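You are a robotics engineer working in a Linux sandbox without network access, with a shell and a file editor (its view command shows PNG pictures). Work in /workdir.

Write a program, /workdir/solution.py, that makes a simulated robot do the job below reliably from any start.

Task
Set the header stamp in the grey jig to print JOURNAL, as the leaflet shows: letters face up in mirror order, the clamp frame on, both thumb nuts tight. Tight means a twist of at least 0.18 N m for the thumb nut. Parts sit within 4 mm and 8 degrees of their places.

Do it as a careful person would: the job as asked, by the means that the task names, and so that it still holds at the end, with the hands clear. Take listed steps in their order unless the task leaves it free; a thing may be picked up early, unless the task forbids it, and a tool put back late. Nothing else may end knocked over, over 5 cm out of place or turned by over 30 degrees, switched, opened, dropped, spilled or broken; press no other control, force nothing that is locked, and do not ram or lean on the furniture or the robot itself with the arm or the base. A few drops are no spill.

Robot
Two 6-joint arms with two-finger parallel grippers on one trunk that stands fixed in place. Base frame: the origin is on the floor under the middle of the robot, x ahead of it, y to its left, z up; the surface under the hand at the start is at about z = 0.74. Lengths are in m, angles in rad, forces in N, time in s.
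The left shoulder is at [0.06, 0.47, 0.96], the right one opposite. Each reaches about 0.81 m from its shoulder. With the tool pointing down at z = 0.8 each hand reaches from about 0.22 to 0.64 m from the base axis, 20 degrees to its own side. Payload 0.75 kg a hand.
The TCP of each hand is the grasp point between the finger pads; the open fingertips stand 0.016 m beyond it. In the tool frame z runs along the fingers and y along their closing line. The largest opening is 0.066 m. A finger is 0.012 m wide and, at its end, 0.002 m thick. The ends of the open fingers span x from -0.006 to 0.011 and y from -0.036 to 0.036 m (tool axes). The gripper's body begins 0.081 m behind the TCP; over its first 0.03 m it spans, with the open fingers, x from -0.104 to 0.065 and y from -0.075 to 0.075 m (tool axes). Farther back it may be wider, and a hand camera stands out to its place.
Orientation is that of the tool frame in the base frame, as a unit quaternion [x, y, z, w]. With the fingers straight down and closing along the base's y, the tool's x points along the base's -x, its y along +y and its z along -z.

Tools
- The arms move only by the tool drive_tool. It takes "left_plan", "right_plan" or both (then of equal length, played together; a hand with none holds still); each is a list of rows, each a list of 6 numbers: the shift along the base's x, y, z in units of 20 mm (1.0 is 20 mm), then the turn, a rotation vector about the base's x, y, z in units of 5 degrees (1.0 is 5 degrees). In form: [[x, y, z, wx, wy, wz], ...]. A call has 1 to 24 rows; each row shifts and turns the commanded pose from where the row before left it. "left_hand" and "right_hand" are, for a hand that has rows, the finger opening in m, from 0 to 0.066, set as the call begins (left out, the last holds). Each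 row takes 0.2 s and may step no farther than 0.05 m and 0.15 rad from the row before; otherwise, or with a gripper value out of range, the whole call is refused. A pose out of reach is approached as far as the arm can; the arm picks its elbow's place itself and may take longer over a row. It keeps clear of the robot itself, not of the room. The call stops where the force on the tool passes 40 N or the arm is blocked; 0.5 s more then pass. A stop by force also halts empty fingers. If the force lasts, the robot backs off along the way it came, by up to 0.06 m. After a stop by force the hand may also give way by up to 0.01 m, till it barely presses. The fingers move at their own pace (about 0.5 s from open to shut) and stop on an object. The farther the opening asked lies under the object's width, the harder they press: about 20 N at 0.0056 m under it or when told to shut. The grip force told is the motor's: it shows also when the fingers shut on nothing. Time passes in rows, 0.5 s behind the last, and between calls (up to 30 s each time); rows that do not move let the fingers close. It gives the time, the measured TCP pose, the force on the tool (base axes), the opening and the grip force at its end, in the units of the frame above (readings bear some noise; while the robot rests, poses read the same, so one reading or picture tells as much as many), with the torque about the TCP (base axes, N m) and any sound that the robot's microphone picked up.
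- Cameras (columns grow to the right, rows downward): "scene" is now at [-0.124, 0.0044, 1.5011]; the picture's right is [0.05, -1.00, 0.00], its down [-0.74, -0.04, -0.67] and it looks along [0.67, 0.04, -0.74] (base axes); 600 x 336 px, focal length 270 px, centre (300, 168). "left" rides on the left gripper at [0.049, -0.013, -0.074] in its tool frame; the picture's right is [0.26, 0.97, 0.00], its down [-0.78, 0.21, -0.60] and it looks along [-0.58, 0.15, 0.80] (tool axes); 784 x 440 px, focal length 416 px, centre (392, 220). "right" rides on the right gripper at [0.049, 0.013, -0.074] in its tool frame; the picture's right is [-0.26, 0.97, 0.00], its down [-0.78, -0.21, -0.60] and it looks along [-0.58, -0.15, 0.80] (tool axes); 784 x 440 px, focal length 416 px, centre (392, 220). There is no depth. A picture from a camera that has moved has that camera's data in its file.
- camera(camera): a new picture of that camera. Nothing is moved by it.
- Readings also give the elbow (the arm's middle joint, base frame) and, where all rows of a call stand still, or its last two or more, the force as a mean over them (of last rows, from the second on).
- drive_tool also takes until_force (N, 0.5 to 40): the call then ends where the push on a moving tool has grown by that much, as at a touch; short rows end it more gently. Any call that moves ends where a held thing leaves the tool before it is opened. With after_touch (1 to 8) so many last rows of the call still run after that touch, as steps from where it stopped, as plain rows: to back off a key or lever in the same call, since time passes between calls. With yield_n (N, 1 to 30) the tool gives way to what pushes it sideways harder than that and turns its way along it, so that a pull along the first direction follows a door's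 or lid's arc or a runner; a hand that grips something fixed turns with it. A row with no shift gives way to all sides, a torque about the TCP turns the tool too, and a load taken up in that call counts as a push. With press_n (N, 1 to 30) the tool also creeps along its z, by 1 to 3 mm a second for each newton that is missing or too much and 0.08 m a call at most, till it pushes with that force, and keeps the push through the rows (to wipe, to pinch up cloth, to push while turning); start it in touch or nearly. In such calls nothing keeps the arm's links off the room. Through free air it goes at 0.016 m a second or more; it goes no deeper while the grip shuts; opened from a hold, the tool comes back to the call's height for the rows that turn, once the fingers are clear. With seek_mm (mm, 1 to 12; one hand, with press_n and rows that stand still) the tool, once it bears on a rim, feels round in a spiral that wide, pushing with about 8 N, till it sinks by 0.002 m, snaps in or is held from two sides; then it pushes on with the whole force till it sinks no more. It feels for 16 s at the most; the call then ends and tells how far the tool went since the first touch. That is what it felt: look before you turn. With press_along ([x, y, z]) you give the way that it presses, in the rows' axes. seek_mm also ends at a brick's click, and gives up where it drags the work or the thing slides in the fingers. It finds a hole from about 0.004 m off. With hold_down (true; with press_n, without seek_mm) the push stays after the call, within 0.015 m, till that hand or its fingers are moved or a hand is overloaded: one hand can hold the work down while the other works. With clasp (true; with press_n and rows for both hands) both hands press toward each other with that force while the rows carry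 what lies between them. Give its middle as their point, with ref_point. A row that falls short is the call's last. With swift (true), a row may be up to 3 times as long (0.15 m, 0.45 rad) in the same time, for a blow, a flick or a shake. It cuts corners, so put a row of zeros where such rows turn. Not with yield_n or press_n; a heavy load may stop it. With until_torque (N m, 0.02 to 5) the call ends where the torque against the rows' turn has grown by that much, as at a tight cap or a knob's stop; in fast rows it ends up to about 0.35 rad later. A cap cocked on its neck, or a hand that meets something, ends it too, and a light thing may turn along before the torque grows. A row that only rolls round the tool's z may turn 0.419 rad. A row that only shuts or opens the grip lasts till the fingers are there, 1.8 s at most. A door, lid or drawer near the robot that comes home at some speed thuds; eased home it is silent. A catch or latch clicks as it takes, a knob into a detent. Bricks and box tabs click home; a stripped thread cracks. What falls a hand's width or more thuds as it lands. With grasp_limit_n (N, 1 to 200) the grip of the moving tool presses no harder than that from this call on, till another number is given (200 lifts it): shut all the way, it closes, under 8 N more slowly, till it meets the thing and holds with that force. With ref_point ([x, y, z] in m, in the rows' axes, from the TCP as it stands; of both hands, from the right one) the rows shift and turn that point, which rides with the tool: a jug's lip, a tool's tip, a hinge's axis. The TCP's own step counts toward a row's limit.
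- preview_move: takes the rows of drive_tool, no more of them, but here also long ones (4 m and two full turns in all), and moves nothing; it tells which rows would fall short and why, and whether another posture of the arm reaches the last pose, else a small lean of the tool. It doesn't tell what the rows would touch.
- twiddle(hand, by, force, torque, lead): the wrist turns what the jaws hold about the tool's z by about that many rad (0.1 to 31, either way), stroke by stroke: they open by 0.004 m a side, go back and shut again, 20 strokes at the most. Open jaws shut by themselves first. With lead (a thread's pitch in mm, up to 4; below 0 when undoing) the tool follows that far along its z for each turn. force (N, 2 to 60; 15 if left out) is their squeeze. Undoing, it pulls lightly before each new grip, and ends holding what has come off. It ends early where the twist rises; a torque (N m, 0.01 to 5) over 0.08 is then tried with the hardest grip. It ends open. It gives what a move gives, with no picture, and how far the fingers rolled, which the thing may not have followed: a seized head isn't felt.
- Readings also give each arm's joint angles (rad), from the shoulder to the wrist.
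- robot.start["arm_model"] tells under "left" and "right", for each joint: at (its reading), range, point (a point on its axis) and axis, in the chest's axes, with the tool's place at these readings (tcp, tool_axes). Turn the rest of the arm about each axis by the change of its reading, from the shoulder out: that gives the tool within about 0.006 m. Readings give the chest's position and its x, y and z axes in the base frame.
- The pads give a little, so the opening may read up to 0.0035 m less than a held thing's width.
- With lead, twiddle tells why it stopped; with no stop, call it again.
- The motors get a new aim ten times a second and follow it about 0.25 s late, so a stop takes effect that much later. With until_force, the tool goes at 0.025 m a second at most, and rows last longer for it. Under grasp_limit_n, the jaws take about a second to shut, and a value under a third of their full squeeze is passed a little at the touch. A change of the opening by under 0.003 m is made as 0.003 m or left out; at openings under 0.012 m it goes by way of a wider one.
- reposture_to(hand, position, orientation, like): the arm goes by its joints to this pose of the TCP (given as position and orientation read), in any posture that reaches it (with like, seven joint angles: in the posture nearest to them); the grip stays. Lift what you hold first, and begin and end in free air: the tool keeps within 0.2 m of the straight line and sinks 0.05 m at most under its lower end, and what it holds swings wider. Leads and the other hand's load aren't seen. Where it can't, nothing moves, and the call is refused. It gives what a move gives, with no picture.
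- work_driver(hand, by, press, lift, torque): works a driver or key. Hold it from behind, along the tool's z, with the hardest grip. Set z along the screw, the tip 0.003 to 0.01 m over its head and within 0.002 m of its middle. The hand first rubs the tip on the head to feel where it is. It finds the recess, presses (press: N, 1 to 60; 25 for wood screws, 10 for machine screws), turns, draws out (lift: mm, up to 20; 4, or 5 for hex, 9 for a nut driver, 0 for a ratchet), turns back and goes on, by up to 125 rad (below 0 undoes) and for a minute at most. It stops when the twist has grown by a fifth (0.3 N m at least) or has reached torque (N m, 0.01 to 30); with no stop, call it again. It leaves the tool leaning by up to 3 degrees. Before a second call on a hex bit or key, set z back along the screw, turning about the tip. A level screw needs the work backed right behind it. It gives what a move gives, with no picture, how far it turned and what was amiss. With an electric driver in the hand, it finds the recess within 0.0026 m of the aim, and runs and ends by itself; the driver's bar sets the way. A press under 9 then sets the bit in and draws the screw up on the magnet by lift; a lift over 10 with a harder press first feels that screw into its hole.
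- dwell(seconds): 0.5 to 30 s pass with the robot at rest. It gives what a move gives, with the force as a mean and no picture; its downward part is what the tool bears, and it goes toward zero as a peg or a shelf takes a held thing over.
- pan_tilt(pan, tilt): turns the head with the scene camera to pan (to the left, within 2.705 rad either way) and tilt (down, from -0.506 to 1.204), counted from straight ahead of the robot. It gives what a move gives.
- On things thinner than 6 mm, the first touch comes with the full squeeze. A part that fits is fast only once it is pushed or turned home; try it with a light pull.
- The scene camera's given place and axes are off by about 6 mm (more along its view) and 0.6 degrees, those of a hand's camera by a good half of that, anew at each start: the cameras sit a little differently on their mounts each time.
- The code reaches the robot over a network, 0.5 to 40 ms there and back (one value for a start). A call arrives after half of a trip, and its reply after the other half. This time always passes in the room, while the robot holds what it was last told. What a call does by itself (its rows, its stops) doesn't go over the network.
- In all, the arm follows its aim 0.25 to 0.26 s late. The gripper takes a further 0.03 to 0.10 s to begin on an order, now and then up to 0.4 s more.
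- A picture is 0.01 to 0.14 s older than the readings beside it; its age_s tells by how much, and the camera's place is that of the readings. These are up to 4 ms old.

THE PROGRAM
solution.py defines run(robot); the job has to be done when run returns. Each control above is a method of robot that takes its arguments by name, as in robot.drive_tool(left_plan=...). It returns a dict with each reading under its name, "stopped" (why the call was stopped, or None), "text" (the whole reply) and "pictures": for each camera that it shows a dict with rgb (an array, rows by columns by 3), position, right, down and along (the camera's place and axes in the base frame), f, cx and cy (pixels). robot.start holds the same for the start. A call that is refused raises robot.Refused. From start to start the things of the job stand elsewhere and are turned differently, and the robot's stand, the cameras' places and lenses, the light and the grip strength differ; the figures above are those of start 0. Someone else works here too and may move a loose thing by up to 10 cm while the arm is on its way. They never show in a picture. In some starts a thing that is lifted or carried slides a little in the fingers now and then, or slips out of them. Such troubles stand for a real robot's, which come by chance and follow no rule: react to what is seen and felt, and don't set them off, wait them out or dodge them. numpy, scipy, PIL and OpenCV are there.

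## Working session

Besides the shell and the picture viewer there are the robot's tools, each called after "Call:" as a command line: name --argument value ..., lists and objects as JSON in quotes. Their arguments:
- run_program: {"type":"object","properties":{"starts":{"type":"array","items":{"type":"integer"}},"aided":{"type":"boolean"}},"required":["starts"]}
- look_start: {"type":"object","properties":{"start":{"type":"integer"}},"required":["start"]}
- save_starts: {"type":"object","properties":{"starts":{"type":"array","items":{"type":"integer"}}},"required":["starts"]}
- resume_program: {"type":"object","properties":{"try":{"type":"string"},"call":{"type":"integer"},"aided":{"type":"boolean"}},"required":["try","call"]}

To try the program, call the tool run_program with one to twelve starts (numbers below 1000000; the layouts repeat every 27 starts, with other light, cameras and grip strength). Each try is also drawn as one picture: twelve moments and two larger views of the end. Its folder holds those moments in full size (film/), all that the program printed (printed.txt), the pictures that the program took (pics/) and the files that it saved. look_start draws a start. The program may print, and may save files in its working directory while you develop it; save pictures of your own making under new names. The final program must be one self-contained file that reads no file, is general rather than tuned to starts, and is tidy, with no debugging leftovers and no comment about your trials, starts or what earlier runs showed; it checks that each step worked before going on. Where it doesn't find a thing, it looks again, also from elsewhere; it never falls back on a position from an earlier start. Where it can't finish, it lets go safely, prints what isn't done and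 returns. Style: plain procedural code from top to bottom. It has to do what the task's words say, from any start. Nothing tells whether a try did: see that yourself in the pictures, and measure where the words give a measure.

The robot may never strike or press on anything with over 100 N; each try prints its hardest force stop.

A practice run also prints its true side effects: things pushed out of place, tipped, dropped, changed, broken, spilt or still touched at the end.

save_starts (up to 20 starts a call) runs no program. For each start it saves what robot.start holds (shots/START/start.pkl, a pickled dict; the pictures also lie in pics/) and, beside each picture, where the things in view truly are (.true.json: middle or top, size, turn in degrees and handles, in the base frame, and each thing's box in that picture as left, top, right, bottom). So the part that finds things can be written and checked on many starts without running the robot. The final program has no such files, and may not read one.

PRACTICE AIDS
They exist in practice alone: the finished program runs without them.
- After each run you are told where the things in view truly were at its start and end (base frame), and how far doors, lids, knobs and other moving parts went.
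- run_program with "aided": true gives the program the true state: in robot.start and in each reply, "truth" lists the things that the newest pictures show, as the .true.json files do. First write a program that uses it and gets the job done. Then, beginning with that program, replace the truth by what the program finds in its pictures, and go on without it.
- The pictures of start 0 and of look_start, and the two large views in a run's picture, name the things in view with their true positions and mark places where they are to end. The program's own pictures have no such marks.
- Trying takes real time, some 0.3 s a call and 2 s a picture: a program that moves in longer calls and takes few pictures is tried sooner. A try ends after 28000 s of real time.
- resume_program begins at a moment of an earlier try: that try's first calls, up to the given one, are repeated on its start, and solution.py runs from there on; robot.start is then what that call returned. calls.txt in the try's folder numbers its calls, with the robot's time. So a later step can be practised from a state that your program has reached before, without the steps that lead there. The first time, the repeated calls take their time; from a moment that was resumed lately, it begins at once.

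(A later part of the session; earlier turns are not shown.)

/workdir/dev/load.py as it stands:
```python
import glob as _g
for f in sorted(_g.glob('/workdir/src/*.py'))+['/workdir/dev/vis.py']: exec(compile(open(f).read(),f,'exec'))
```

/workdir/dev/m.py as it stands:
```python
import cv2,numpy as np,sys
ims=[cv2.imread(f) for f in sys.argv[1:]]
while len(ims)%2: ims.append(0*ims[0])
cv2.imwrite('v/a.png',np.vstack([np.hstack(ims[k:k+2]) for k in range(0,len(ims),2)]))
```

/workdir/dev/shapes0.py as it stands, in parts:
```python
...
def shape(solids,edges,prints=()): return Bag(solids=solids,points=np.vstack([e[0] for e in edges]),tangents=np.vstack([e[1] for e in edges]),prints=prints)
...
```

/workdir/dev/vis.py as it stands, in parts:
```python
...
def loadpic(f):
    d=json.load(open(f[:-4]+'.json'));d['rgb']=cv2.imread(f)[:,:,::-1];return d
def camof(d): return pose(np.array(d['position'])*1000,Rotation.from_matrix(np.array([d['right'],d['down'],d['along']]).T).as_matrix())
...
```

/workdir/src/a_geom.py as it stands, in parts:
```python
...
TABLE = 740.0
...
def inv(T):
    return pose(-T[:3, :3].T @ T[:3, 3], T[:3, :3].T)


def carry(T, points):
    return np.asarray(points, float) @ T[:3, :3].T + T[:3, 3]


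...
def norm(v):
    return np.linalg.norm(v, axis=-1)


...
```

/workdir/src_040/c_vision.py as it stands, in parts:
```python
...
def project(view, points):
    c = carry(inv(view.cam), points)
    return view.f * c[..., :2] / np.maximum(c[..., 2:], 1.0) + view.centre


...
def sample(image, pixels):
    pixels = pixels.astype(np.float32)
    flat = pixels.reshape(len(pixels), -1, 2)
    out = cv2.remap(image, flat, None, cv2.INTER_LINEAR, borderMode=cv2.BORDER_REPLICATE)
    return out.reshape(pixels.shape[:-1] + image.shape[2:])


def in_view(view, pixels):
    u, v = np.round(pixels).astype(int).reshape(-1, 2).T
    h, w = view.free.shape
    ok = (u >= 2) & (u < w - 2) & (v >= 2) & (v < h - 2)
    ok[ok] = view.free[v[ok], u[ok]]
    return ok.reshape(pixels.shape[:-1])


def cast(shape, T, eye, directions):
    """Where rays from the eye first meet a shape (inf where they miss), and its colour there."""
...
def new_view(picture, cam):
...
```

View /workdir/v/a.png

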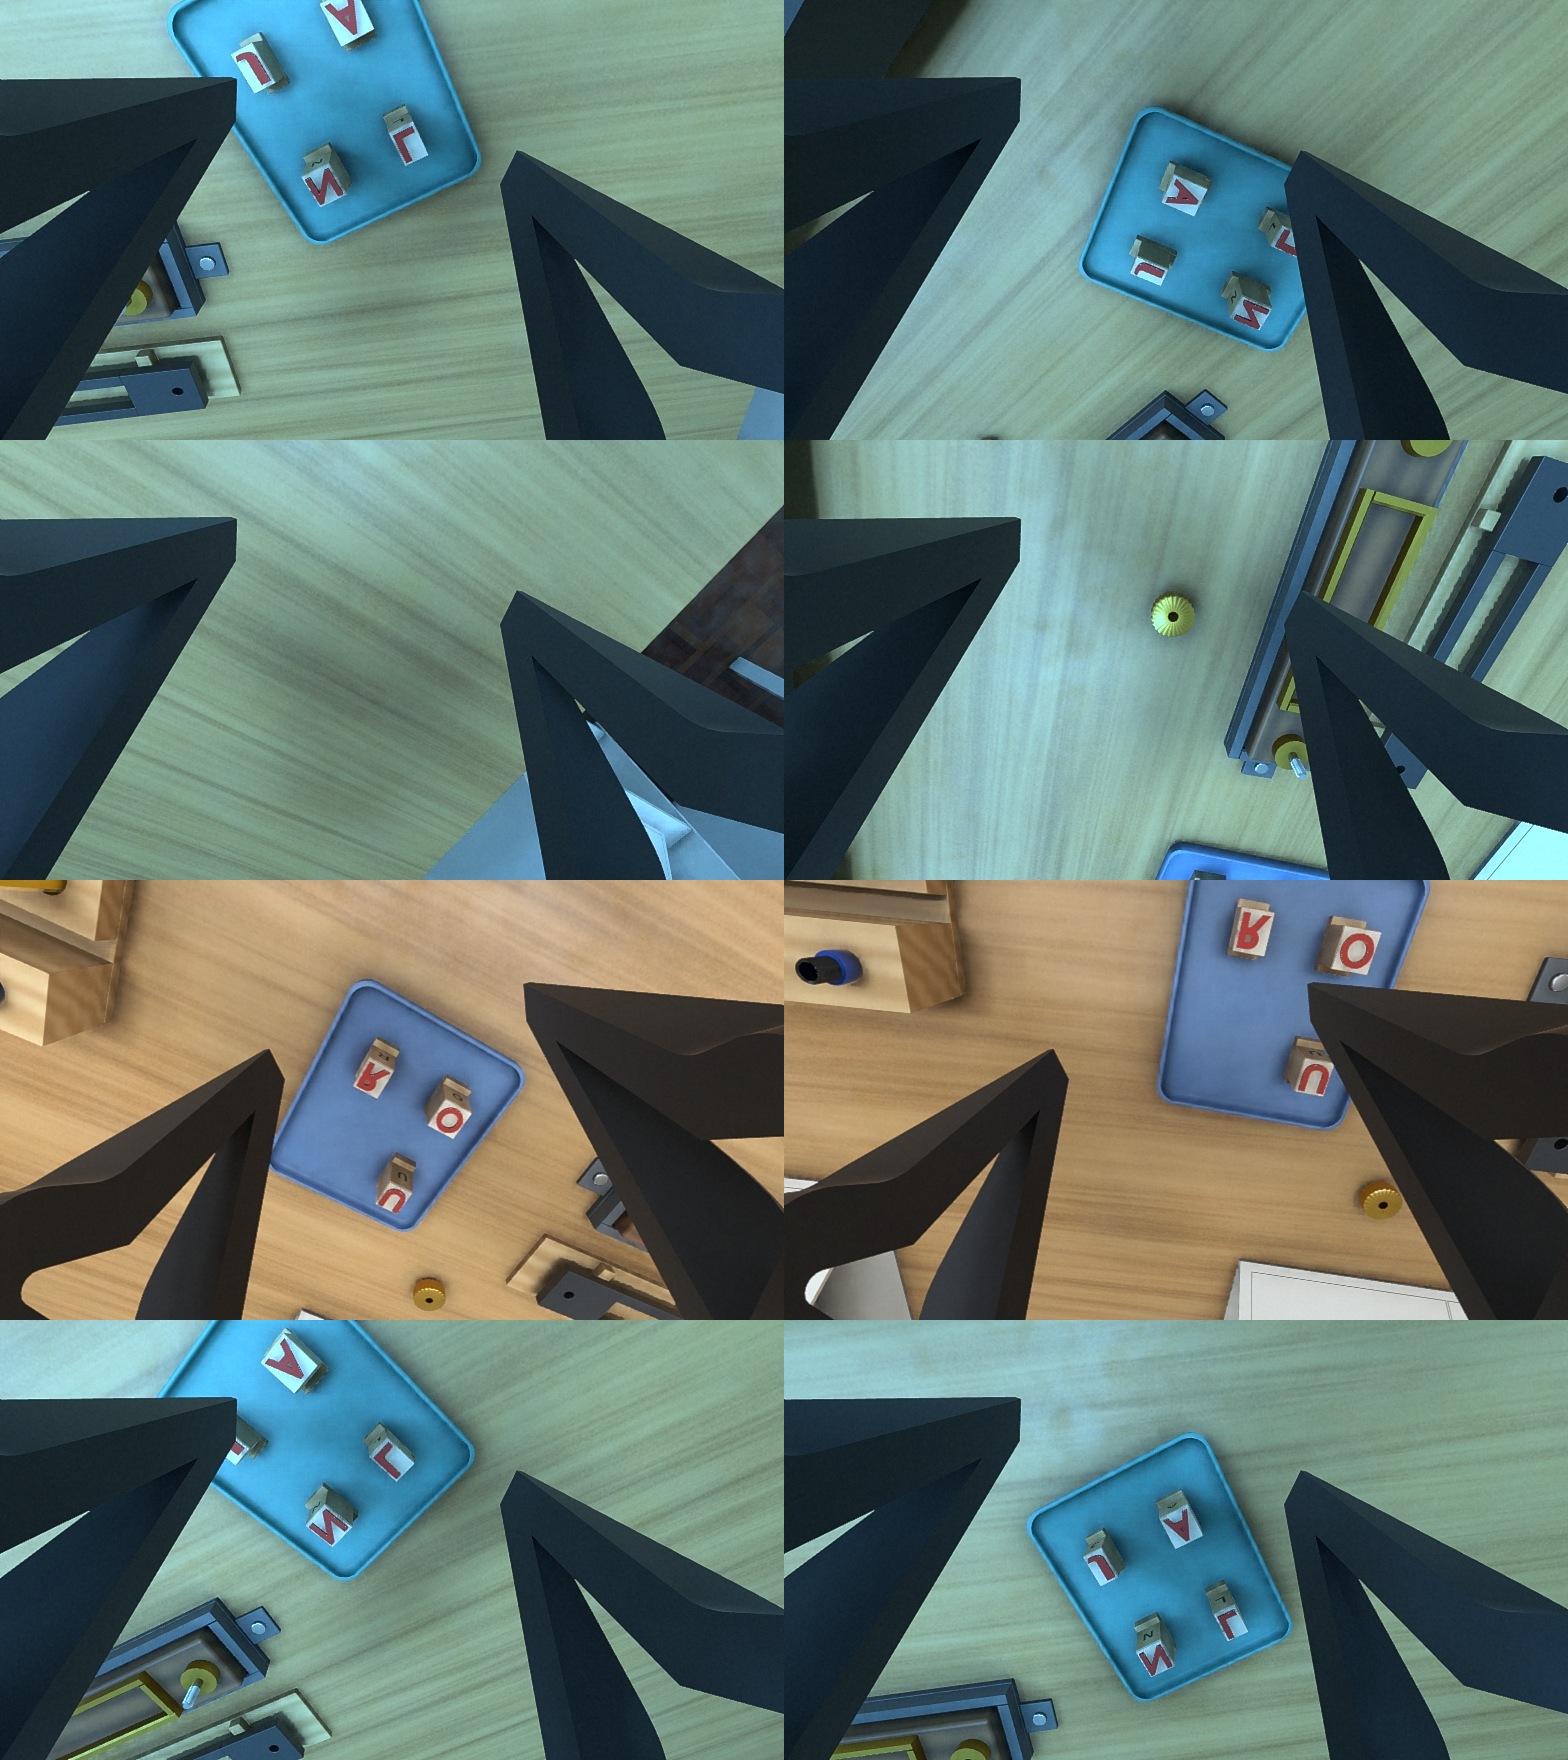

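```bash
cd /workdir && cat > dev/cast.py <<'E'
exec(open('dev/load.py').read())
import os,re
def tint(f):
    d=loadpic(f);cam=camof(d);rgb=d['rgb'].astype(np.float32)
    v=Bag(cam=cam,f=d['f'],centre=np.array([d['cx'],d['cy']])-.5,free=np.ones(rgb.shape[:2],bool),rgb=rgb)
    pts=np.array([(x,y,TABLE) for x in range(260,660,6) for y in range(-400,400,6)],float)
    pts=pts[carry(inv(cam),pts)[:,2]>20]
    px=project(v,pts);px=px[in_view(v,px)]
    if len(px)<200: return None
    c=sample(rgb,px[:,None])[:,0]
    c=c[c.sum(1)>0.75*np.percentile(c.sum(1),75)]
    g=new_view(d,cam).grain
    lap=np.percentile(np.abs(cv2.Laplacian(cv2.GaussianBlur(np.sqrt(rgb[...,1]+8),(0,0),.7),-1)),99.7)
    return np.r_[np.median(c,0),g,lap]
if __name__=='__main__':
    seen={}
    for r in sorted(glob.glob('runs/*_start*')):
        s=int(r.split('start')[1])
        if os.path.exists(r+'/pics/000_left.png') and 'resume' not in r and len(glob.glob(r+'/pics/*_right.png'))>5: seen.setdefault(s,r)
    rows=[]
    for s,r in seen.items():
        for cam in ('left','right','scene'):
            T=[t for t in (tint(f) for f in sorted(glob.glob(f'{r}/pics/*_{cam}.png'))[1:4]) if t is not None]
            if T: rows.append((s,cam,np.median(T,0),np.ptp(np.log(np.array(T)[:,0]/np.array(T)[:,2]))))
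    pickle.dump(rows,open('dev/cast.pkl','wb'))
    for cam in ('left','right','scene'):
        R=[x for x in rows if x[1]==cam];A=np.array([x[2] for x in R]);L=np.log(A[:,:3])
        F=np.c_[L[:,1],L[:,0]-L[:,1],L[:,2]-L[:,1],A[:,3],A[:,4]]
        print(cam,len(R),'median rgb',np.median(A,0),'\n',np.percentile(F,[0,2,10,50,90,98,100],axis=0))
        for k in np.argsort(F[:,2]-F[:,1])[[0,1,2,-5,-4,-3,-2,-1]]: print('  ',R[k][0],R[k][2],round(R[k][3],2))
E
time python3 dev/cast.py
```

```text
left 99 median rgb [200.   159.   115.13   0.07   2.41] 
 [[ 4.8  -0.24 -0.45  0.05  1.04]
 [ 4.89  0.13 -0.43  0.05  1.21]
 [ 4.95  0.19 -0.4   0.05  1.61]
 [ 5.07  0.23 -0.34  0.07  2.41]
 [ 5.19  0.28 -0.26  0.1   3.51]
 [ 5.25  0.3  -0.2   0.11  4.27]
 [ 5.32  0.33 -0.11  0.11  4.85]]
   113 [208.59 150.35  95.46   0.05   1.21] 0.15
   10 [203.33 151.27  97.97   0.05   1.76] 0.16
   98 [213.58 159.48 103.89   0.07   3.14] 0.06
   15 [217.85 190.28 145.99   0.06   3.44] 0.06
   307 [178.03 146.27 119.67   0.11   3.52] 0.08
   129 [197.16 167.66 134.32   0.1    3.05] 0.1
   17 [195.28 174.52 136.13   0.07   1.16] 0.13
   302 [138.14 176.34 158.17   0.08   2.79] 0.16
right 98 median rgb [187.73 147.27 104.44   0.07   2.36] 
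 [[ 4.75  0.09 -0.48  0.05  1.28]
 [ 4.8   0.15 -0.45  0.05  1.36]
 [ 4.86  0.19 -0.42  0.05  1.53]
 [ 4.99  0.23 -0.36  0.07  2.36]
 [ 5.14  0.28 -0.29  0.11  3.58]
 [ 5.17  0.32 -0.26  0.11  4.01]
 [ 5.23  0.41 -0.22  0.11  4.48]]
   155 [190.14 125.63  78.07   0.06   1.48] 0.06
   175 [202.38 147.09  93.9    0.1    2.01] 0.06
   61 [200.11 149.06  93.58   0.06   3.23] 0.08
   137 [173.6  140.14 110.12   0.11   1.8 ] 0.1
   64 [178.   152.85 115.63   0.05   1.44] 0.04
   25 [179.64 154.53 118.6    0.06   3.93] 0.01
   47 [158.01 143.95 104.66   0.11   2.4 ] 0.05
   171 [190.2  161.66 129.11   0.05   1.85] 0.07
scene 96 median rgb [171.46 131.99  93.49   0.06   3.45] 
 [[ 4.53  0.   -0.46  0.04  2.35]
 [ 4.7   0.17 -0.44  0.04  2.49]
 [ 4.78  0.21 -0.42  0.04  2.65]
 [ 4.88  0.25 -0.36  0.06  3.45]
 [ 5.04  0.29 -0.29  0.09  5.3 ]
 [ 5.12  0.32 -0.27  0.1   5.6 ]
 [ 5.54  0.32 -0.25  0.1   5.95]]
   104 [158.71 115.66  74.93   0.1    2.65] 0.01
   83 [176.25 129.96  83.68   0.05   2.86] 0.0
   191 [162.2  122.22  77.02   0.1    2.99] 0.01
   137 [180.23 145.9  111.69   0.04   4.13] 0.0
   64 [152.4  126.37  94.99   0.08   2.88] 0.01
   301 [161.08 130.88 100.46   0.06   4.63] 0.01
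   149 [145.4  129.26  97.01   0.1    4.25] 0.0
   298 [254.59 254.59 198.41   0.04   4.76] 0.01
real	1m32.478s
user	1m15.418s
sys	0m15.597s
```

Call:
save_starts --starts '[1000,1001,1002,1003,1004,1005,1006,1007,1008,1009,1010,1011,1012,1013,1014,1015,1016,1017,1018,1019]'

```text
shots/1000: start.pkl, pics/000_scene.true.json, pics/000_right.true.json, pics/000_left.true.json
shots/1001: start.pkl, pics/000_scene.true.json, pics/000_right.true.json, pics/000_left.true.json
shots/1002: start.pkl, pics/000_scene.true.json, pics/000_right.true.json, pics/000_left.true.json
shots/1003: start.pkl, pics/000_scene.true.json, pics/000_right.true.json, pics/000_left.true.json
shots/1004: start.pkl, pics/000_scene.true.json, pics/000_right.true.json, pics/000_left.true.json
shots/1005: start.pkl, pics/000_scene.true.json, pics/000_right.true.json, pics/000_left.true.json
shots/1006: start.pkl, pics/000_scene.true.json, pics/000_right.true.json, pics/000_left.true.json
shots/1007: start.pkl, pics/000_scene.true.json, pics/000_right.true.json, pics/000_left.true.json
shots/1008: start.pkl, pics/000_scene.true.json, pics/000_right.true.json, pics/000_left.true.json
shots/1009: start.pkl, pics/000_scene.true.json, pics/000_right.true.json, pics/000_left.true.json
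shots/1010: start.pkl, pics/000_scene.true.json, pics/000_right.true.json, pics/000_left.true.json
shots/1011: start.pkl, pics/000_scene.true.json, pics/000_right.true.json, pics/000_left.true.json
shots/1012: start.pkl, pics/000_scene.true.json, pics/000_right.true.json, pics/000_left.true.json
shots/1013: start.pkl, pics/000_scene.true.json, pics/000_right.true.json, pics/000_left.true.json
shots/1014: start.pkl, pics/000_scene.true.json, pics/000_right.true.json, pics/000_left.true.json
shots/1015: start.pkl, pics/000_scene.true.json, pics/000_right.true.json, pics/000_left.true.json
shots/1016: start.pkl, pics/000_scene.true.json, pics/000_right.true.json, pics/000_left.true.json
shots/1017: start.pkl, pics/000_scene.true.json, pics/000_right.true.json, pics/000_left.true.json
shots/1018: start.pkl, pics/000_scene.true.json, pics/000_right.true.json, pics/000_left.true.json
shots/1019: start.pkl, pics/000_scene.true.json, pics/000_right.true.json, pics/000_left.true.json
```

```bash
cd /workdir; ls shots | tr '\n' ' '; ls shots/1000 shots/1000/pics; R=runs/041_start298/pics; python3 dev/m.py $R/000_scene.png $(ls $R/*_scene.png | sed -n 2p) runs/041_start302/pics/000_scene.png runs/041_start302/pics/005_scene.png
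```

```text
0 1 10 1000 1001 1002 1003 1004 1005 1006 1007 1008 1009 1010 1011 1012 1013 1014 1015 1016 1017 1018 1019 11 12 13 14 15 16 17 18 19 2 20 21 22 23 24 25 26 3 4 5 6 7 8 9 shots/1000:
pics
start.pkl

shots/1000/pics:
000_left.json
000_left.png
000_left.true.json
000_right.json
000_right.png
000_right.true.json
000_scene.json
000_scene.png
000_scene.true.json
```

View /workdir/v/a.png

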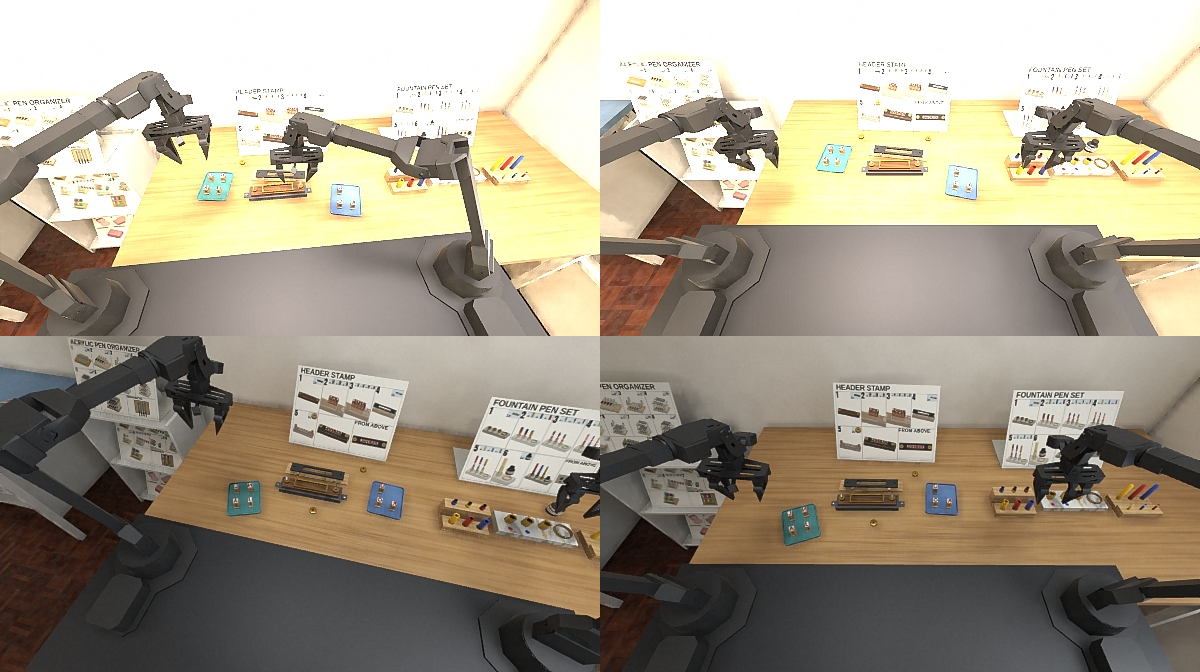

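Call:
save_starts --starts '[1020,1021,1022,1023,1024,1025,1026,1027,1028,1029,1030,1031,1032,1033,1034,1035,1036,1037,1038,1039]'

```text
shots/1020: start.pkl, pics/000_scene.true.json, pics/000_right.true.json, pics/000_left.true.json
shots/1021: start.pkl, pics/000_scene.true.json, pics/000_right.true.json, pics/000_left.true.json
shots/1022: start.pkl, pics/000_scene.true.json, pics/000_right.true.json, pics/000_left.true.json
shots/1023: start.pkl, pics/000_scene.true.json, pics/000_right.true.json, pics/000_left.true.json
shots/1024: start.pkl, pics/000_scene.true.json, pics/000_right.true.json, pics/000_left.true.json
shots/1025: start.pkl, pics/000_scene.true.json, pics/000_right.true.json, pics/000_left.true.json
shots/1026: start.pkl, pics/000_scene.true.json, pics/000_right.true.json, pics/000_left.true.json
shots/1027: start.pkl, pics/000_scene.true.json, pics/000_right.true.json, pics/000_left.true.json
shots/1028: start.pkl, pics/000_scene.true.json, pics/000_right.true.json, pics/000_left.true.json
shots/1029: start.pkl, pics/000_scene.true.json, pics/000_right.true.json, pics/000_left.true.json
shots/1030: start.pkl, pics/000_scene.true.json, pics/000_right.true.json, pics/000_left.true.json
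shots/1031: start.pkl, pics/000_scene.true.json, pics/000_right.true.json, pics/000_left.true.json
shots/1032: start.pkl, pics/000_scene.true.json, pics/000_right.true.json, pics/000_left.true.json
shots/1033: start.pkl, pics/000_scene.true.json, pics/000_right.true.json, pics/000_left.true.json
shots/1034: start.pkl, pics/000_scene.true.json, pics/000_right.true.json, pics/000_left.true.json
shots/1035: start.pkl, pics/000_scene.true.json, pics/000_right.true.json, pics/000_left.true.json
shots/1036: start.pkl, pics/000_scene.true.json, pics/000_right.true.json, pics/000_left.true.json
shots/1037: start.pkl, pics/000_scene.true.json, pics/000_right.true.json, pics/000_left.true.json
shots/1038: start.pkl, pics/000_scene.true.json, pics/000_right.true.json, pics/000_left.true.json
shots/1039: start.pkl, pics/000_scene.true.json, pics/000_right.true.json, pics/000_left.true.json
```

Call:
save_starts --starts '[1040,1041,1042,1043,1044,1045,1046,1047,1048,1049,1050,1051,1052,1053,1054,1055,1056,1057,1058,1059]'

```text
shots/1040: start.pkl, pics/000_scene.true.json, pics/000_right.true.json, pics/000_left.true.json
shots/1041: start.pkl, pics/000_scene.true.json, pics/000_right.true.json, pics/000_left.true.json
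shots/1042: start.pkl, pics/000_scene.true.json, pics/000_right.true.json, pics/000_left.true.json
shots/1043: start.pkl, pics/000_scene.true.json, pics/000_right.true.json, pics/000_left.true.json
shots/1044: start.pkl, pics/000_scene.true.json, pics/000_right.true.json, pics/000_left.true.json
shots/1045: start.pkl, pics/000_scene.true.json, pics/000_right.true.json, pics/000_left.true.json
shots/1046: start.pkl, pics/000_scene.true.json, pics/000_right.true.json, pics/000_left.true.json
shots/1047: start.pkl, pics/000_scene.true.json, pics/000_right.true.json, pics/000_left.true.json
shots/1048: start.pkl, pics/000_scene.true.json, pics/000_right.true.json, pics/000_left.true.json
shots/1049: start.pkl, pics/000_scene.true.json, pics/000_right.true.json, pics/000_left.true.json
shots/1050: start.pkl, pics/000_scene.true.json, pics/000_right.true.json, pics/000_left.true.json
shots/1051: start.pkl, pics/000_scene.true.json, pics/000_right.true.json, pics/000_left.true.json
shots/1052: start.pkl, pics/000_scene.true.json, pics/000_right.true.json, pics/000_left.true.json
shots/1053: start.pkl, pics/000_scene.true.json, pics/000_right.true.json, pics/000_left.true.json
shots/1054: start.pkl, pics/000_scene.true.json, pics/000_right.true.json, pics/000_left.true.json
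shots/1055: start.pkl, pics/000_scene.true.json, pics/000_right.true.json, pics/000_left.true.json
shots/1056: start.pkl, pics/000_scene.true.json, pics/000_right.true.json, pics/000_left.true.json
shots/1057: start.pkl, pics/000_scene.true.json, pics/000_right.true.json, pics/000_left.true.json
shots/1058: start.pkl, pics/000_scene.true.json, pics/000_right.true.json, pics/000_left.true.json
shots/1059: start.pkl, pics/000_scene.true.json, pics/000_right.true.json, pics/000_left.true.json
```

Call:
save_starts --starts '[1060,1061,1062,1063,1064,1065,1066,1067,1068,1069,1070,1071,1072,1073,1074,1075,1076,1077,1078,1079]'

```text
shots/1060: start.pkl, pics/000_scene.true.json, pics/000_right.true.json, pics/000_left.true.json
shots/1061: start.pkl, pics/000_scene.true.json, pics/000_right.true.json, pics/000_left.true.json
shots/1062: start.pkl, pics/000_scene.true.json, pics/000_right.true.json, pics/000_left.true.json
shots/1063: start.pkl, pics/000_scene.true.json, pics/000_right.true.json, pics/000_left.true.json
shots/1064: start.pkl, pics/000_scene.true.json, pics/000_right.true.json, pics/000_left.true.json
shots/1065: start.pkl, pics/000_scene.true.json, pics/000_right.true.json, pics/000_left.true.json
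shots/1066: start.pkl, pics/000_scene.true.json, pics/000_right.true.json, pics/000_left.true.json
shots/1067: start.pkl, pics/000_scene.true.json, pics/000_right.true.json, pics/000_left.true.json
shots/1068: start.pkl, pics/000_scene.true.json, pics/000_right.true.json, pics/000_left.true.json
shots/1069: start.pkl, pics/000_scene.true.json, pics/000_right.true.json, pics/000_left.true.json
shots/1070: start.pkl, pics/000_scene.true.json, pics/000_right.true.json, pics/000_left.true.json
shots/1071: start.pkl, pics/000_scene.true.json, pics/000_right.true.json, pics/000_left.true.json
shots/1072: start.pkl, pics/000_scene.true.json, pics/000_right.true.json, pics/000_left.true.json
shots/1073: start.pkl, pics/000_scene.true.json, pics/000_right.true.json, pics/000_left.true.json
shots/1074: start.pkl, pics/000_scene.true.json, pics/000_right.true.json, pics/000_left.true.json
shots/1075: start.pkl, pics/000_scene.true.json, pics/000_right.true.json, pics/000_left.true.json
shots/1076: start.pkl, pics/000_scene.true.json, pics/000_right.true.json, pics/000_left.true.json
shots/1077: start.pkl, pics/000_scene.true.json, pics/000_right.true.json, pics/000_left.true.json
shots/1078: start.pkl, pics/000_scene.true.json, pics/000_right.true.json, pics/000_left.true.json
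shots/1079: start.pkl, pics/000_scene.true.json, pics/000_right.true.json, pics/000_left.true.json
```

Call:
save_starts --starts '[1080,1081,1082,1083,1084,1085,1086,1087,1088,1089,1090,1091,1092,1093,1094,1095,1096,1097,1098,1099]'

```text
shots/1080: start.pkl, pics/000_scene.true.json, pics/000_right.true.json, pics/000_left.true.json
shots/1081: start.pkl, pics/000_scene.true.json, pics/000_right.true.json, pics/000_left.true.json
shots/1082: start.pkl, pics/000_scene.true.json, pics/000_right.true.json, pics/000_left.true.json
shots/1083: start.pkl, pics/000_scene.true.json, pics/000_right.true.json, pics/000_left.true.json
shots/1084: start.pkl, pics/000_scene.true.json, pics/000_right.true.json, pics/000_left.true.json
shots/1085: start.pkl, pics/000_scene.true.json, pics/000_right.true.json, pics/000_left.true.json
shots/1086: start.pkl, pics/000_scene.true.json, pics/000_right.true.json, pics/000_left.true.json
shots/1087: start.pkl, pics/000_scene.true.json, pics/000_right.true.json, pics/000_left.true.json
shots/1088: start.pkl, pics/000_scene.true.json, pics/000_right.true.json, pics/000_left.true.json
shots/1089: start.pkl, pics/000_scene.true.json, pics/000_right.true.json, pics/000_left.true.json
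shots/1090: start.pkl, pics/000_scene.true.json, pics/000_right.true.json, pics/000_left.true.json
shots/1091: start.pkl, pics/000_scene.true.json, pics/000_right.true.json, pics/000_left.true.json
shots/1092: start.pkl, pics/000_scene.true.json, pics/000_right.true.json, pics/000_left.true.json
shots/1093: start.pkl, pics/000_scene.true.json, pics/000_right.true.json, pics/000_left.true.json
shots/1094: start.pkl, pics/000_scene.true.json, pics/000_right.true.json, pics/000_left.true.json
shots/1095: start.pkl, pics/000_scene.true.json, pics/000_right.true.json, pics/000_left.true.json
shots/1096: start.pkl, pics/000_scene.true.json, pics/000_right.true.json, pics/000_left.true.json
shots/1097: start.pkl, pics/000_scene.true.json, pics/000_right.true.json, pics/000_left.true.json
shots/1098: start.pkl, pics/000_scene.true.json, pics/000_right.true.json, pics/000_left.true.json
shots/1099: start.pkl, pics/000_scene.true.json, pics/000_right.true.json, pics/000_left.true.json
```

Call:
save_starts --starts '[1100,1101,1102,1103,1104,1105,1106,1107,1108,1109,1110,1111,1112,1113,1114,1115,1116,1117,1118,1119]'

```text
shots/1100: start.pkl, pics/000_scene.true.json, pics/000_right.true.json, pics/000_left.true.json
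shots/1101: start.pkl, pics/000_scene.true.json, pics/000_right.true.json, pics/000_left.true.json
shots/1102: start.pkl, pics/000_scene.true.json, pics/000_right.true.json, pics/000_left.true.json
shots/1103: start.pkl, pics/000_scene.true.json, pics/000_right.true.json, pics/000_left.true.json
shots/1104: start.pkl, pics/000_scene.true.json, pics/000_right.true.json, pics/000_left.true.json
shots/1105: start.pkl, pics/000_scene.true.json, pics/000_right.true.json, pics/000_left.true.json
shots/1106: start.pkl, pics/000_scene.true.json, pics/000_right.true.json, pics/000_left.true.json
shots/1107: start.pkl, pics/000_scene.true.json, pics/000_right.true.json, pics/000_left.true.json
shots/1108: start.pkl, pics/000_scene.true.json, pics/000_right.true.json, pics/000_left.true.json
shots/1109: start.pkl, pics/000_scene.true.json, pics/000_right.true.json, pics/000_left.true.json
shots/1110: start.pkl, pics/000_scene.true.json, pics/000_right.true.json, pics/000_left.true.json
shots/1111: start.pkl, pics/000_scene.true.json, pics/000_right.true.json, pics/000_left.true.json
shots/1112: start.pkl, pics/000_scene.true.json, pics/000_right.true.json, pics/000_left.true.json
shots/1113: start.pkl, pics/000_scene.true.json, pics/000_right.true.json, pics/000_left.true.json
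shots/1114: start.pkl, pics/000_scene.true.json, pics/000_right.true.json, pics/000_left.true.json
shots/1115: start.pkl, pics/000_scene.true.json, pics/000_right.true.json, pics/000_left.true.json
shots/1116: start.pkl, pics/000_scene.true.json, pics/000_right.true.json, pics/000_left.true.json
shots/1117: start.pkl, pics/000_scene.true.json, pics/000_right.true.json, pics/000_left.true.json
shots/1118: start.pkl, pics/000_scene.true.json, pics/000_right.true.json, pics/000_left.true.json
shots/1119: start.pkl, pics/000_scene.true.json, pics/000_right.true.json, pics/000_left.true.json
```

Call:
save_starts --starts '[1120,1121,1122,1123,1124,1125,1126,1127,1128,1129,1130,1131,1132,1133,1134,1135,1136,1137,1138,1139]'

```text
shots/1120: start.pkl, pics/000_scene.true.json, pics/000_right.true.json, pics/000_left.true.json
shots/1121: start.pkl, pics/000_scene.true.json, pics/000_right.true.json, pics/000_left.true.json
shots/1122: start.pkl, pics/000_scene.true.json, pics/000_right.true.json, pics/000_left.true.json
shots/1123: start.pkl, pics/000_scene.true.json, pics/000_right.true.json, pics/000_left.true.json
shots/1124: start.pkl, pics/000_scene.true.json, pics/000_right.true.json, pics/000_left.true.json
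shots/1125: start.pkl, pics/000_scene.true.json, pics/000_right.true.json, pics/000_left.true.json
shots/1126: start.pkl, pics/000_scene.true.json, pics/000_right.true.json, pics/000_left.true.json
shots/1127: start.pkl, pics/000_scene.true.json, pics/000_right.true.json, pics/000_left.true.json
shots/1128: start.pkl, pics/000_scene.true.json, pics/000_right.true.json, pics/000_left.true.json
shots/1129: start.pkl, pics/000_scene.true.json, pics/000_right.true.json, pics/000_left.true.json
shots/1130: start.pkl, pics/000_scene.true.json, pics/000_right.true.json, pics/000_left.true.json
shots/1131: start.pkl, pics/000_scene.true.json, pics/000_right.true.json, pics/000_left.true.json
shots/1132: start.pkl, pics/000_scene.true.json, pics/000_right.true.json, pics/000_left.true.json
shots/1133: start.pkl, pics/000_scene.true.json, pics/000_right.true.json, pics/000_left.true.json
shots/1134: start.pkl, pics/000_scene.true.json, pics/000_right.true.json, pics/000_left.true.json
shots/1135: start.pkl, pics/000_scene.true.json, pics/000_right.true.json, pics/000_left.true.json
shots/1136: start.pkl, pics/000_scene.true.json, pics/000_right.true.json, pics/000_left.true.json
shots/1137: start.pkl, pics/000_scene.true.json, pics/000_right.true.json, pics/000_left.true.json
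shots/1138: start.pkl, pics/000_scene.true.json, pics/000_right.true.json, pics/000_left.true.json
shots/1139: start.pkl, pics/000_scene.true.json, pics/000_right.true.json, pics/000_left.true.json
```

Call:
save_starts --starts '[1140,1141,1142,1143,1144,1145,1146,1147,1148,1149,1150,1151,1152,1153,1154,1155,1156,1157,1158,1159]'

```text
shots/1140: start.pkl, pics/000_scene.true.json, pics/000_right.true.json, pics/000_left.true.json
shots/1141: start.pkl, pics/000_scene.true.json, pics/000_right.true.json, pics/000_left.true.json
shots/1142: start.pkl, pics/000_scene.true.json, pics/000_right.true.json, pics/000_left.true.json
shots/1143: start.pkl, pics/000_scene.true.json, pics/000_right.true.json, pics/000_left.true.json
shots/1144: start.pkl, pics/000_scene.true.json, pics/000_right.true.json, pics/000_left.true.json
shots/1145: start.pkl, pics/000_scene.true.json, pics/000_right.true.json, pics/000_left.true.json
shots/1146: start.pkl, pics/000_scene.true.json, pics/000_right.true.json, pics/000_left.true.json
shots/1147: start.pkl, pics/000_scene.true.json, pics/000_right.true.json, pics/000_left.true.json
shots/1148: start.pkl, pics/000_scene.true.json, pics/000_right.true.json, pics/000_left.true.json
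shots/1149: start.pkl, pics/000_scene.true.json, pics/000_right.true.json, pics/000_left.true.json
shots/1150: start.pkl, pics/000_scene.true.json, pics/000_right.true.json, pics/000_left.true.json
shots/1151: start.pkl, pics/000_scene.true.json, pics/000_right.true.json, pics/000_left.true.json
shots/1152: start.pkl, pics/000_scene.true.json, pics/000_right.true.json, pics/000_left.true.json
shots/1153: start.pkl, pics/000_scene.true.json, pics/000_right.true.json, pics/000_left.true.json
shots/1154: start.pkl, pics/000_scene.true.json, pics/000_right.true.json, pics/000_left.true.json
shots/1155: start.pkl, pics/000_scene.true.json, pics/000_right.true.json, pics/000_left.true.json
shots/1156: start.pkl, pics/000_scene.true.json, pics/000_right.true.json, pics/000_left.true.json
shots/1157: start.pkl, pics/000_scene.true.json, pics/000_right.true.json, pics/000_left.true.json
shots/1158: start.pkl, pics/000_scene.true.json, pics/000_right.true.json, pics/000_left.true.json
shots/1159: start.pkl, pics/000_scene.true.json, pics/000_right.true.json, pics/000_left.true.json
```

Call:
save_starts --starts '[1160,1161,1162,1163,1164,1165,1166,1167,1168,1169,1170,1171,1172,1173,1174,1175,1176,1177,1178,1179]'

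```text
shots/1160: start.pkl, pics/000_scene.true.json, pics/000_right.true.json, pics/000_left.true.json
shots/1161: start.pkl, pics/000_scene.true.json, pics/000_right.true.json, pics/000_left.true.json
shots/1162: start.pkl, pics/000_scene.true.json, pics/000_right.true.json, pics/000_left.true.json
shots/1163: start.pkl, pics/000_scene.true.json, pics/000_right.true.json, pics/000_left.true.json
shots/1164: start.pkl, pics/000_scene.true.json, pics/000_right.true.json, pics/000_left.true.json
shots/1165: start.pkl, pics/000_scene.true.json, pics/000_right.true.json, pics/000_left.true.json
shots/1166: start.pkl, pics/000_scene.true.json, pics/000_right.true.json, pics/000_left.true.json
shots/1167: start.pkl, pics/000_scene.true.json, pics/000_right.true.json, pics/000_left.true.json
shots/1168: start.pkl, pics/000_scene.true.json, pics/000_right.true.json, pics/000_left.true.json
shots/1169: start.pkl, pics/000_scene.true.json, pics/000_right.true.json, pics/000_left.true.json
shots/1170: start.pkl, pics/000_scene.true.json, pics/000_right.true.json, pics/000_left.true.json
shots/1171: start.pkl, pics/000_scene.true.json, pics/000_right.true.json, pics/000_left.true.json
shots/1172: start.pkl, pics/000_scene.true.json, pics/000_right.true.json, pics/000_left.true.json
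shots/1173: start.pkl, pics/000_scene.true.json, pics/000_right.true.json, pics/000_left.true.json
shots/1174: start.pkl, pics/000_scene.true.json, pics/000_right.true.json, pics/000_left.true.json
shots/1175: start.pkl, pics/000_scene.true.json, pics/000_right.true.json, pics/000_left.true.json
shots/1176: start.pkl, pics/000_scene.true.json, pics/000_right.true.json, pics/000_left.true.json
shots/1177: start.pkl, pics/000_scene.true.json, pics/000_right.true.json, pics/000_left.true.json
shots/1178: start.pkl, pics/000_scene.true.json, pics/000_right.true.json, pics/000_left.true.json
shots/1179: start.pkl, pics/000_scene.true.json, pics/000_right.true.json, pics/000_left.true.json
```

Call:
save_starts --starts '[1180,1181,1182,1183,1184,1185,1186,1187,1188,1189,1190,1191,1192,1193,1194,1195,1196,1197,1198,1199]'

```text
shots/1180: start.pkl, pics/000_scene.true.json, pics/000_right.true.json, pics/000_left.true.json
shots/1181: start.pkl, pics/000_scene.true.json, pics/000_right.true.json, pics/000_left.true.json
shots/1182: start.pkl, pics/000_scene.true.json, pics/000_right.true.json, pics/000_left.true.json
shots/1183: start.pkl, pics/000_scene.true.json, pics/000_right.true.json, pics/000_left.true.json
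shots/1184: start.pkl, pics/000_scene.true.json, pics/000_right.true.json, pics/000_left.true.json
shots/1185: start.pkl, pics/000_scene.true.json, pics/000_right.true.json, pics/000_left.true.json
shots/1186: start.pkl, pics/000_scene.true.json, pics/000_right.true.json, pics/000_left.true.json
shots/1187: start.pkl, pics/000_scene.true.json, pics/000_right.true.json, pics/000_left.true.json
shots/1188: start.pkl, pics/000_scene.true.json, pics/000_right.true.json, pics/000_left.true.json
shots/1189: start.pkl, pics/000_scene.true.json, pics/000_right.true.json, pics/000_left.true.json
shots/1190: start.pkl, pics/000_scene.true.json, pics/000_right.true.json, pics/000_left.true.json
shots/1191: start.pkl, pics/000_scene.true.json, pics/000_right.true.json, pics/000_left.true.json
shots/1192: start.pkl, pics/000_scene.true.json, pics/000_right.true.json, pics/000_left.true.json
shots/1193: start.pkl, pics/000_scene.true.json, pics/000_right.true.json, pics/000_left.true.json
shots/1194: start.pkl, pics/000_scene.true.json, pics/000_right.true.json, pics/000_left.true.json
shots/1195: start.pkl, pics/000_scene.true.json, pics/000_right.true.json, pics/000_left.true.json
shots/1196: start.pkl, pics/000_scene.true.json, pics/000_right.true.json, pics/000_left.true.json
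shots/1197: start.pkl, pics/000_scene.true.json, pics/000_right.true.json, pics/000_left.true.json
shots/1198: start.pkl, pics/000_scene.true.json, pics/000_right.true.json, pics/000_left.true.json
shots/1199: start.pkl, pics/000_scene.true.json, pics/000_right.true.json, pics/000_left.true.json
```

```bash
cd /workdir && cat > dev/cast2.py <<'E'
import cv2,glob,numpy as np,pickle,os
rows=[]
for d in sorted(glob.glob('shots/*'),key=lambda d:int(d[6:])):
    for cam in ('left','right','scene'):
        im=cv2.imread(f'{d}/pics/000_{cam}.png')[:,:,::-1].astype(np.float32)
        roi=im[130:220,150:450] if cam=='scene' else im
        c=roi.reshape(-1,3);s=c.sum(1);c=c[s>np.percentile(s,50 if cam!='scene' else 30)]
        m=np.median(c,0)
        t=cv2.GaussianBlur(np.sqrt(im+8),(0,0),.7);g=np.median(np.linalg.norm(np.diff(t[::3],axis=1),axis=-1))
        y=im.mean(2);lap=np.percentile(np.abs(cv2.Laplacian(cv2.GaussianBlur(y,(0,0),.7),-1)),99.7)/np.percentile(np.abs(cv2.Laplacian(cv2.GaussianBlur(y,(0,0),2.5),-1)),99.7)
        rows.append((int(d[6:]),cam,np.r_[np.log(m[1]+1),np.log((m[0]+1)/(m[1]+1)),np.log((m[2]+1)/(m[1]+1)),np.log(g+1e-3),np.log(lap),np.log(np.percentile(y,3)+3)]))
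np.set_printoptions(precision=2,suppress=True,linewidth=200)
out=[]
for cam in ('left','right','scene'):
    R=[r for r in rows if r[1]==cam];F=np.array([r[2] for r in R]);med=np.median(F,0);sd=(np.percentile(F,90,axis=0)-np.percentile(F,10,axis=0))/2.56
    print(cam,len(R),med,sd)
    for r in R:
        z=(r[2]-med)/sd
        if np.abs(z).max()>3.6: print('   ',r[0],z);out.append((r[0],cam))
ims=[]
for s,cam in out:
    im=cv2.resize(cv2.imread(f'shots/{s}/pics/000_{cam}.png'),(300,168),interpolation=cv2.INTER_AREA);cv2.putText(im,f'{s} {cam}',(3,14),0,.5,(255,0,255),2);ims.append(im)
while len(ims)%5: ims.append(0*ims[0])
cv2.imwrite('v/a.png',np.vstack([np.hstack(ims[k:k+5]) for k in range(0,len(ims),5)]))
E
python3 dev/cast2.py
```

```text
left 227 [ 4.98  0.23 -0.36 -2.73  1.98  3.42] [0.11 0.04 0.05 0.26 0.26 0.17]
    1044 [ 0.75 -1.59  3.78 -1.39 -0.7   0.  ]
    1128 [-0.12  4.71 -2.17  0.43  0.63 -0.33]
right 227 [ 5.04  0.23 -0.33 -2.75  2.01  3.23] [0.1  0.03 0.04 0.27 0.26 0.2 ]
    1170 [-2.51 -0.15 -0.02 -0.35  0.68 -3.98]
    1174 [-4.55  1.68 -1.79 -1.39 -1.13 -1.42]
scene 227 [ 4.89  0.24 -0.34 -2.73  2.36  3.32] [0.15 0.04 0.06 0.28 0.18 0.17]
    5 [-1.05 -6.9   4.76  1.71  0.46  1.17]
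    1028 [-1.61 -2.38  3.76 -0.61  1.36 -3.02]
    1073 [-1.11 -2.86  3.91 -1.47  0.59 -0.93]
    1090 [ 4.47 -6.42  3.85 -0.54  1.16  5.94]
    1149 [ 3.47 -2.89  4.89 -0.8  -1.17  3.15]
```

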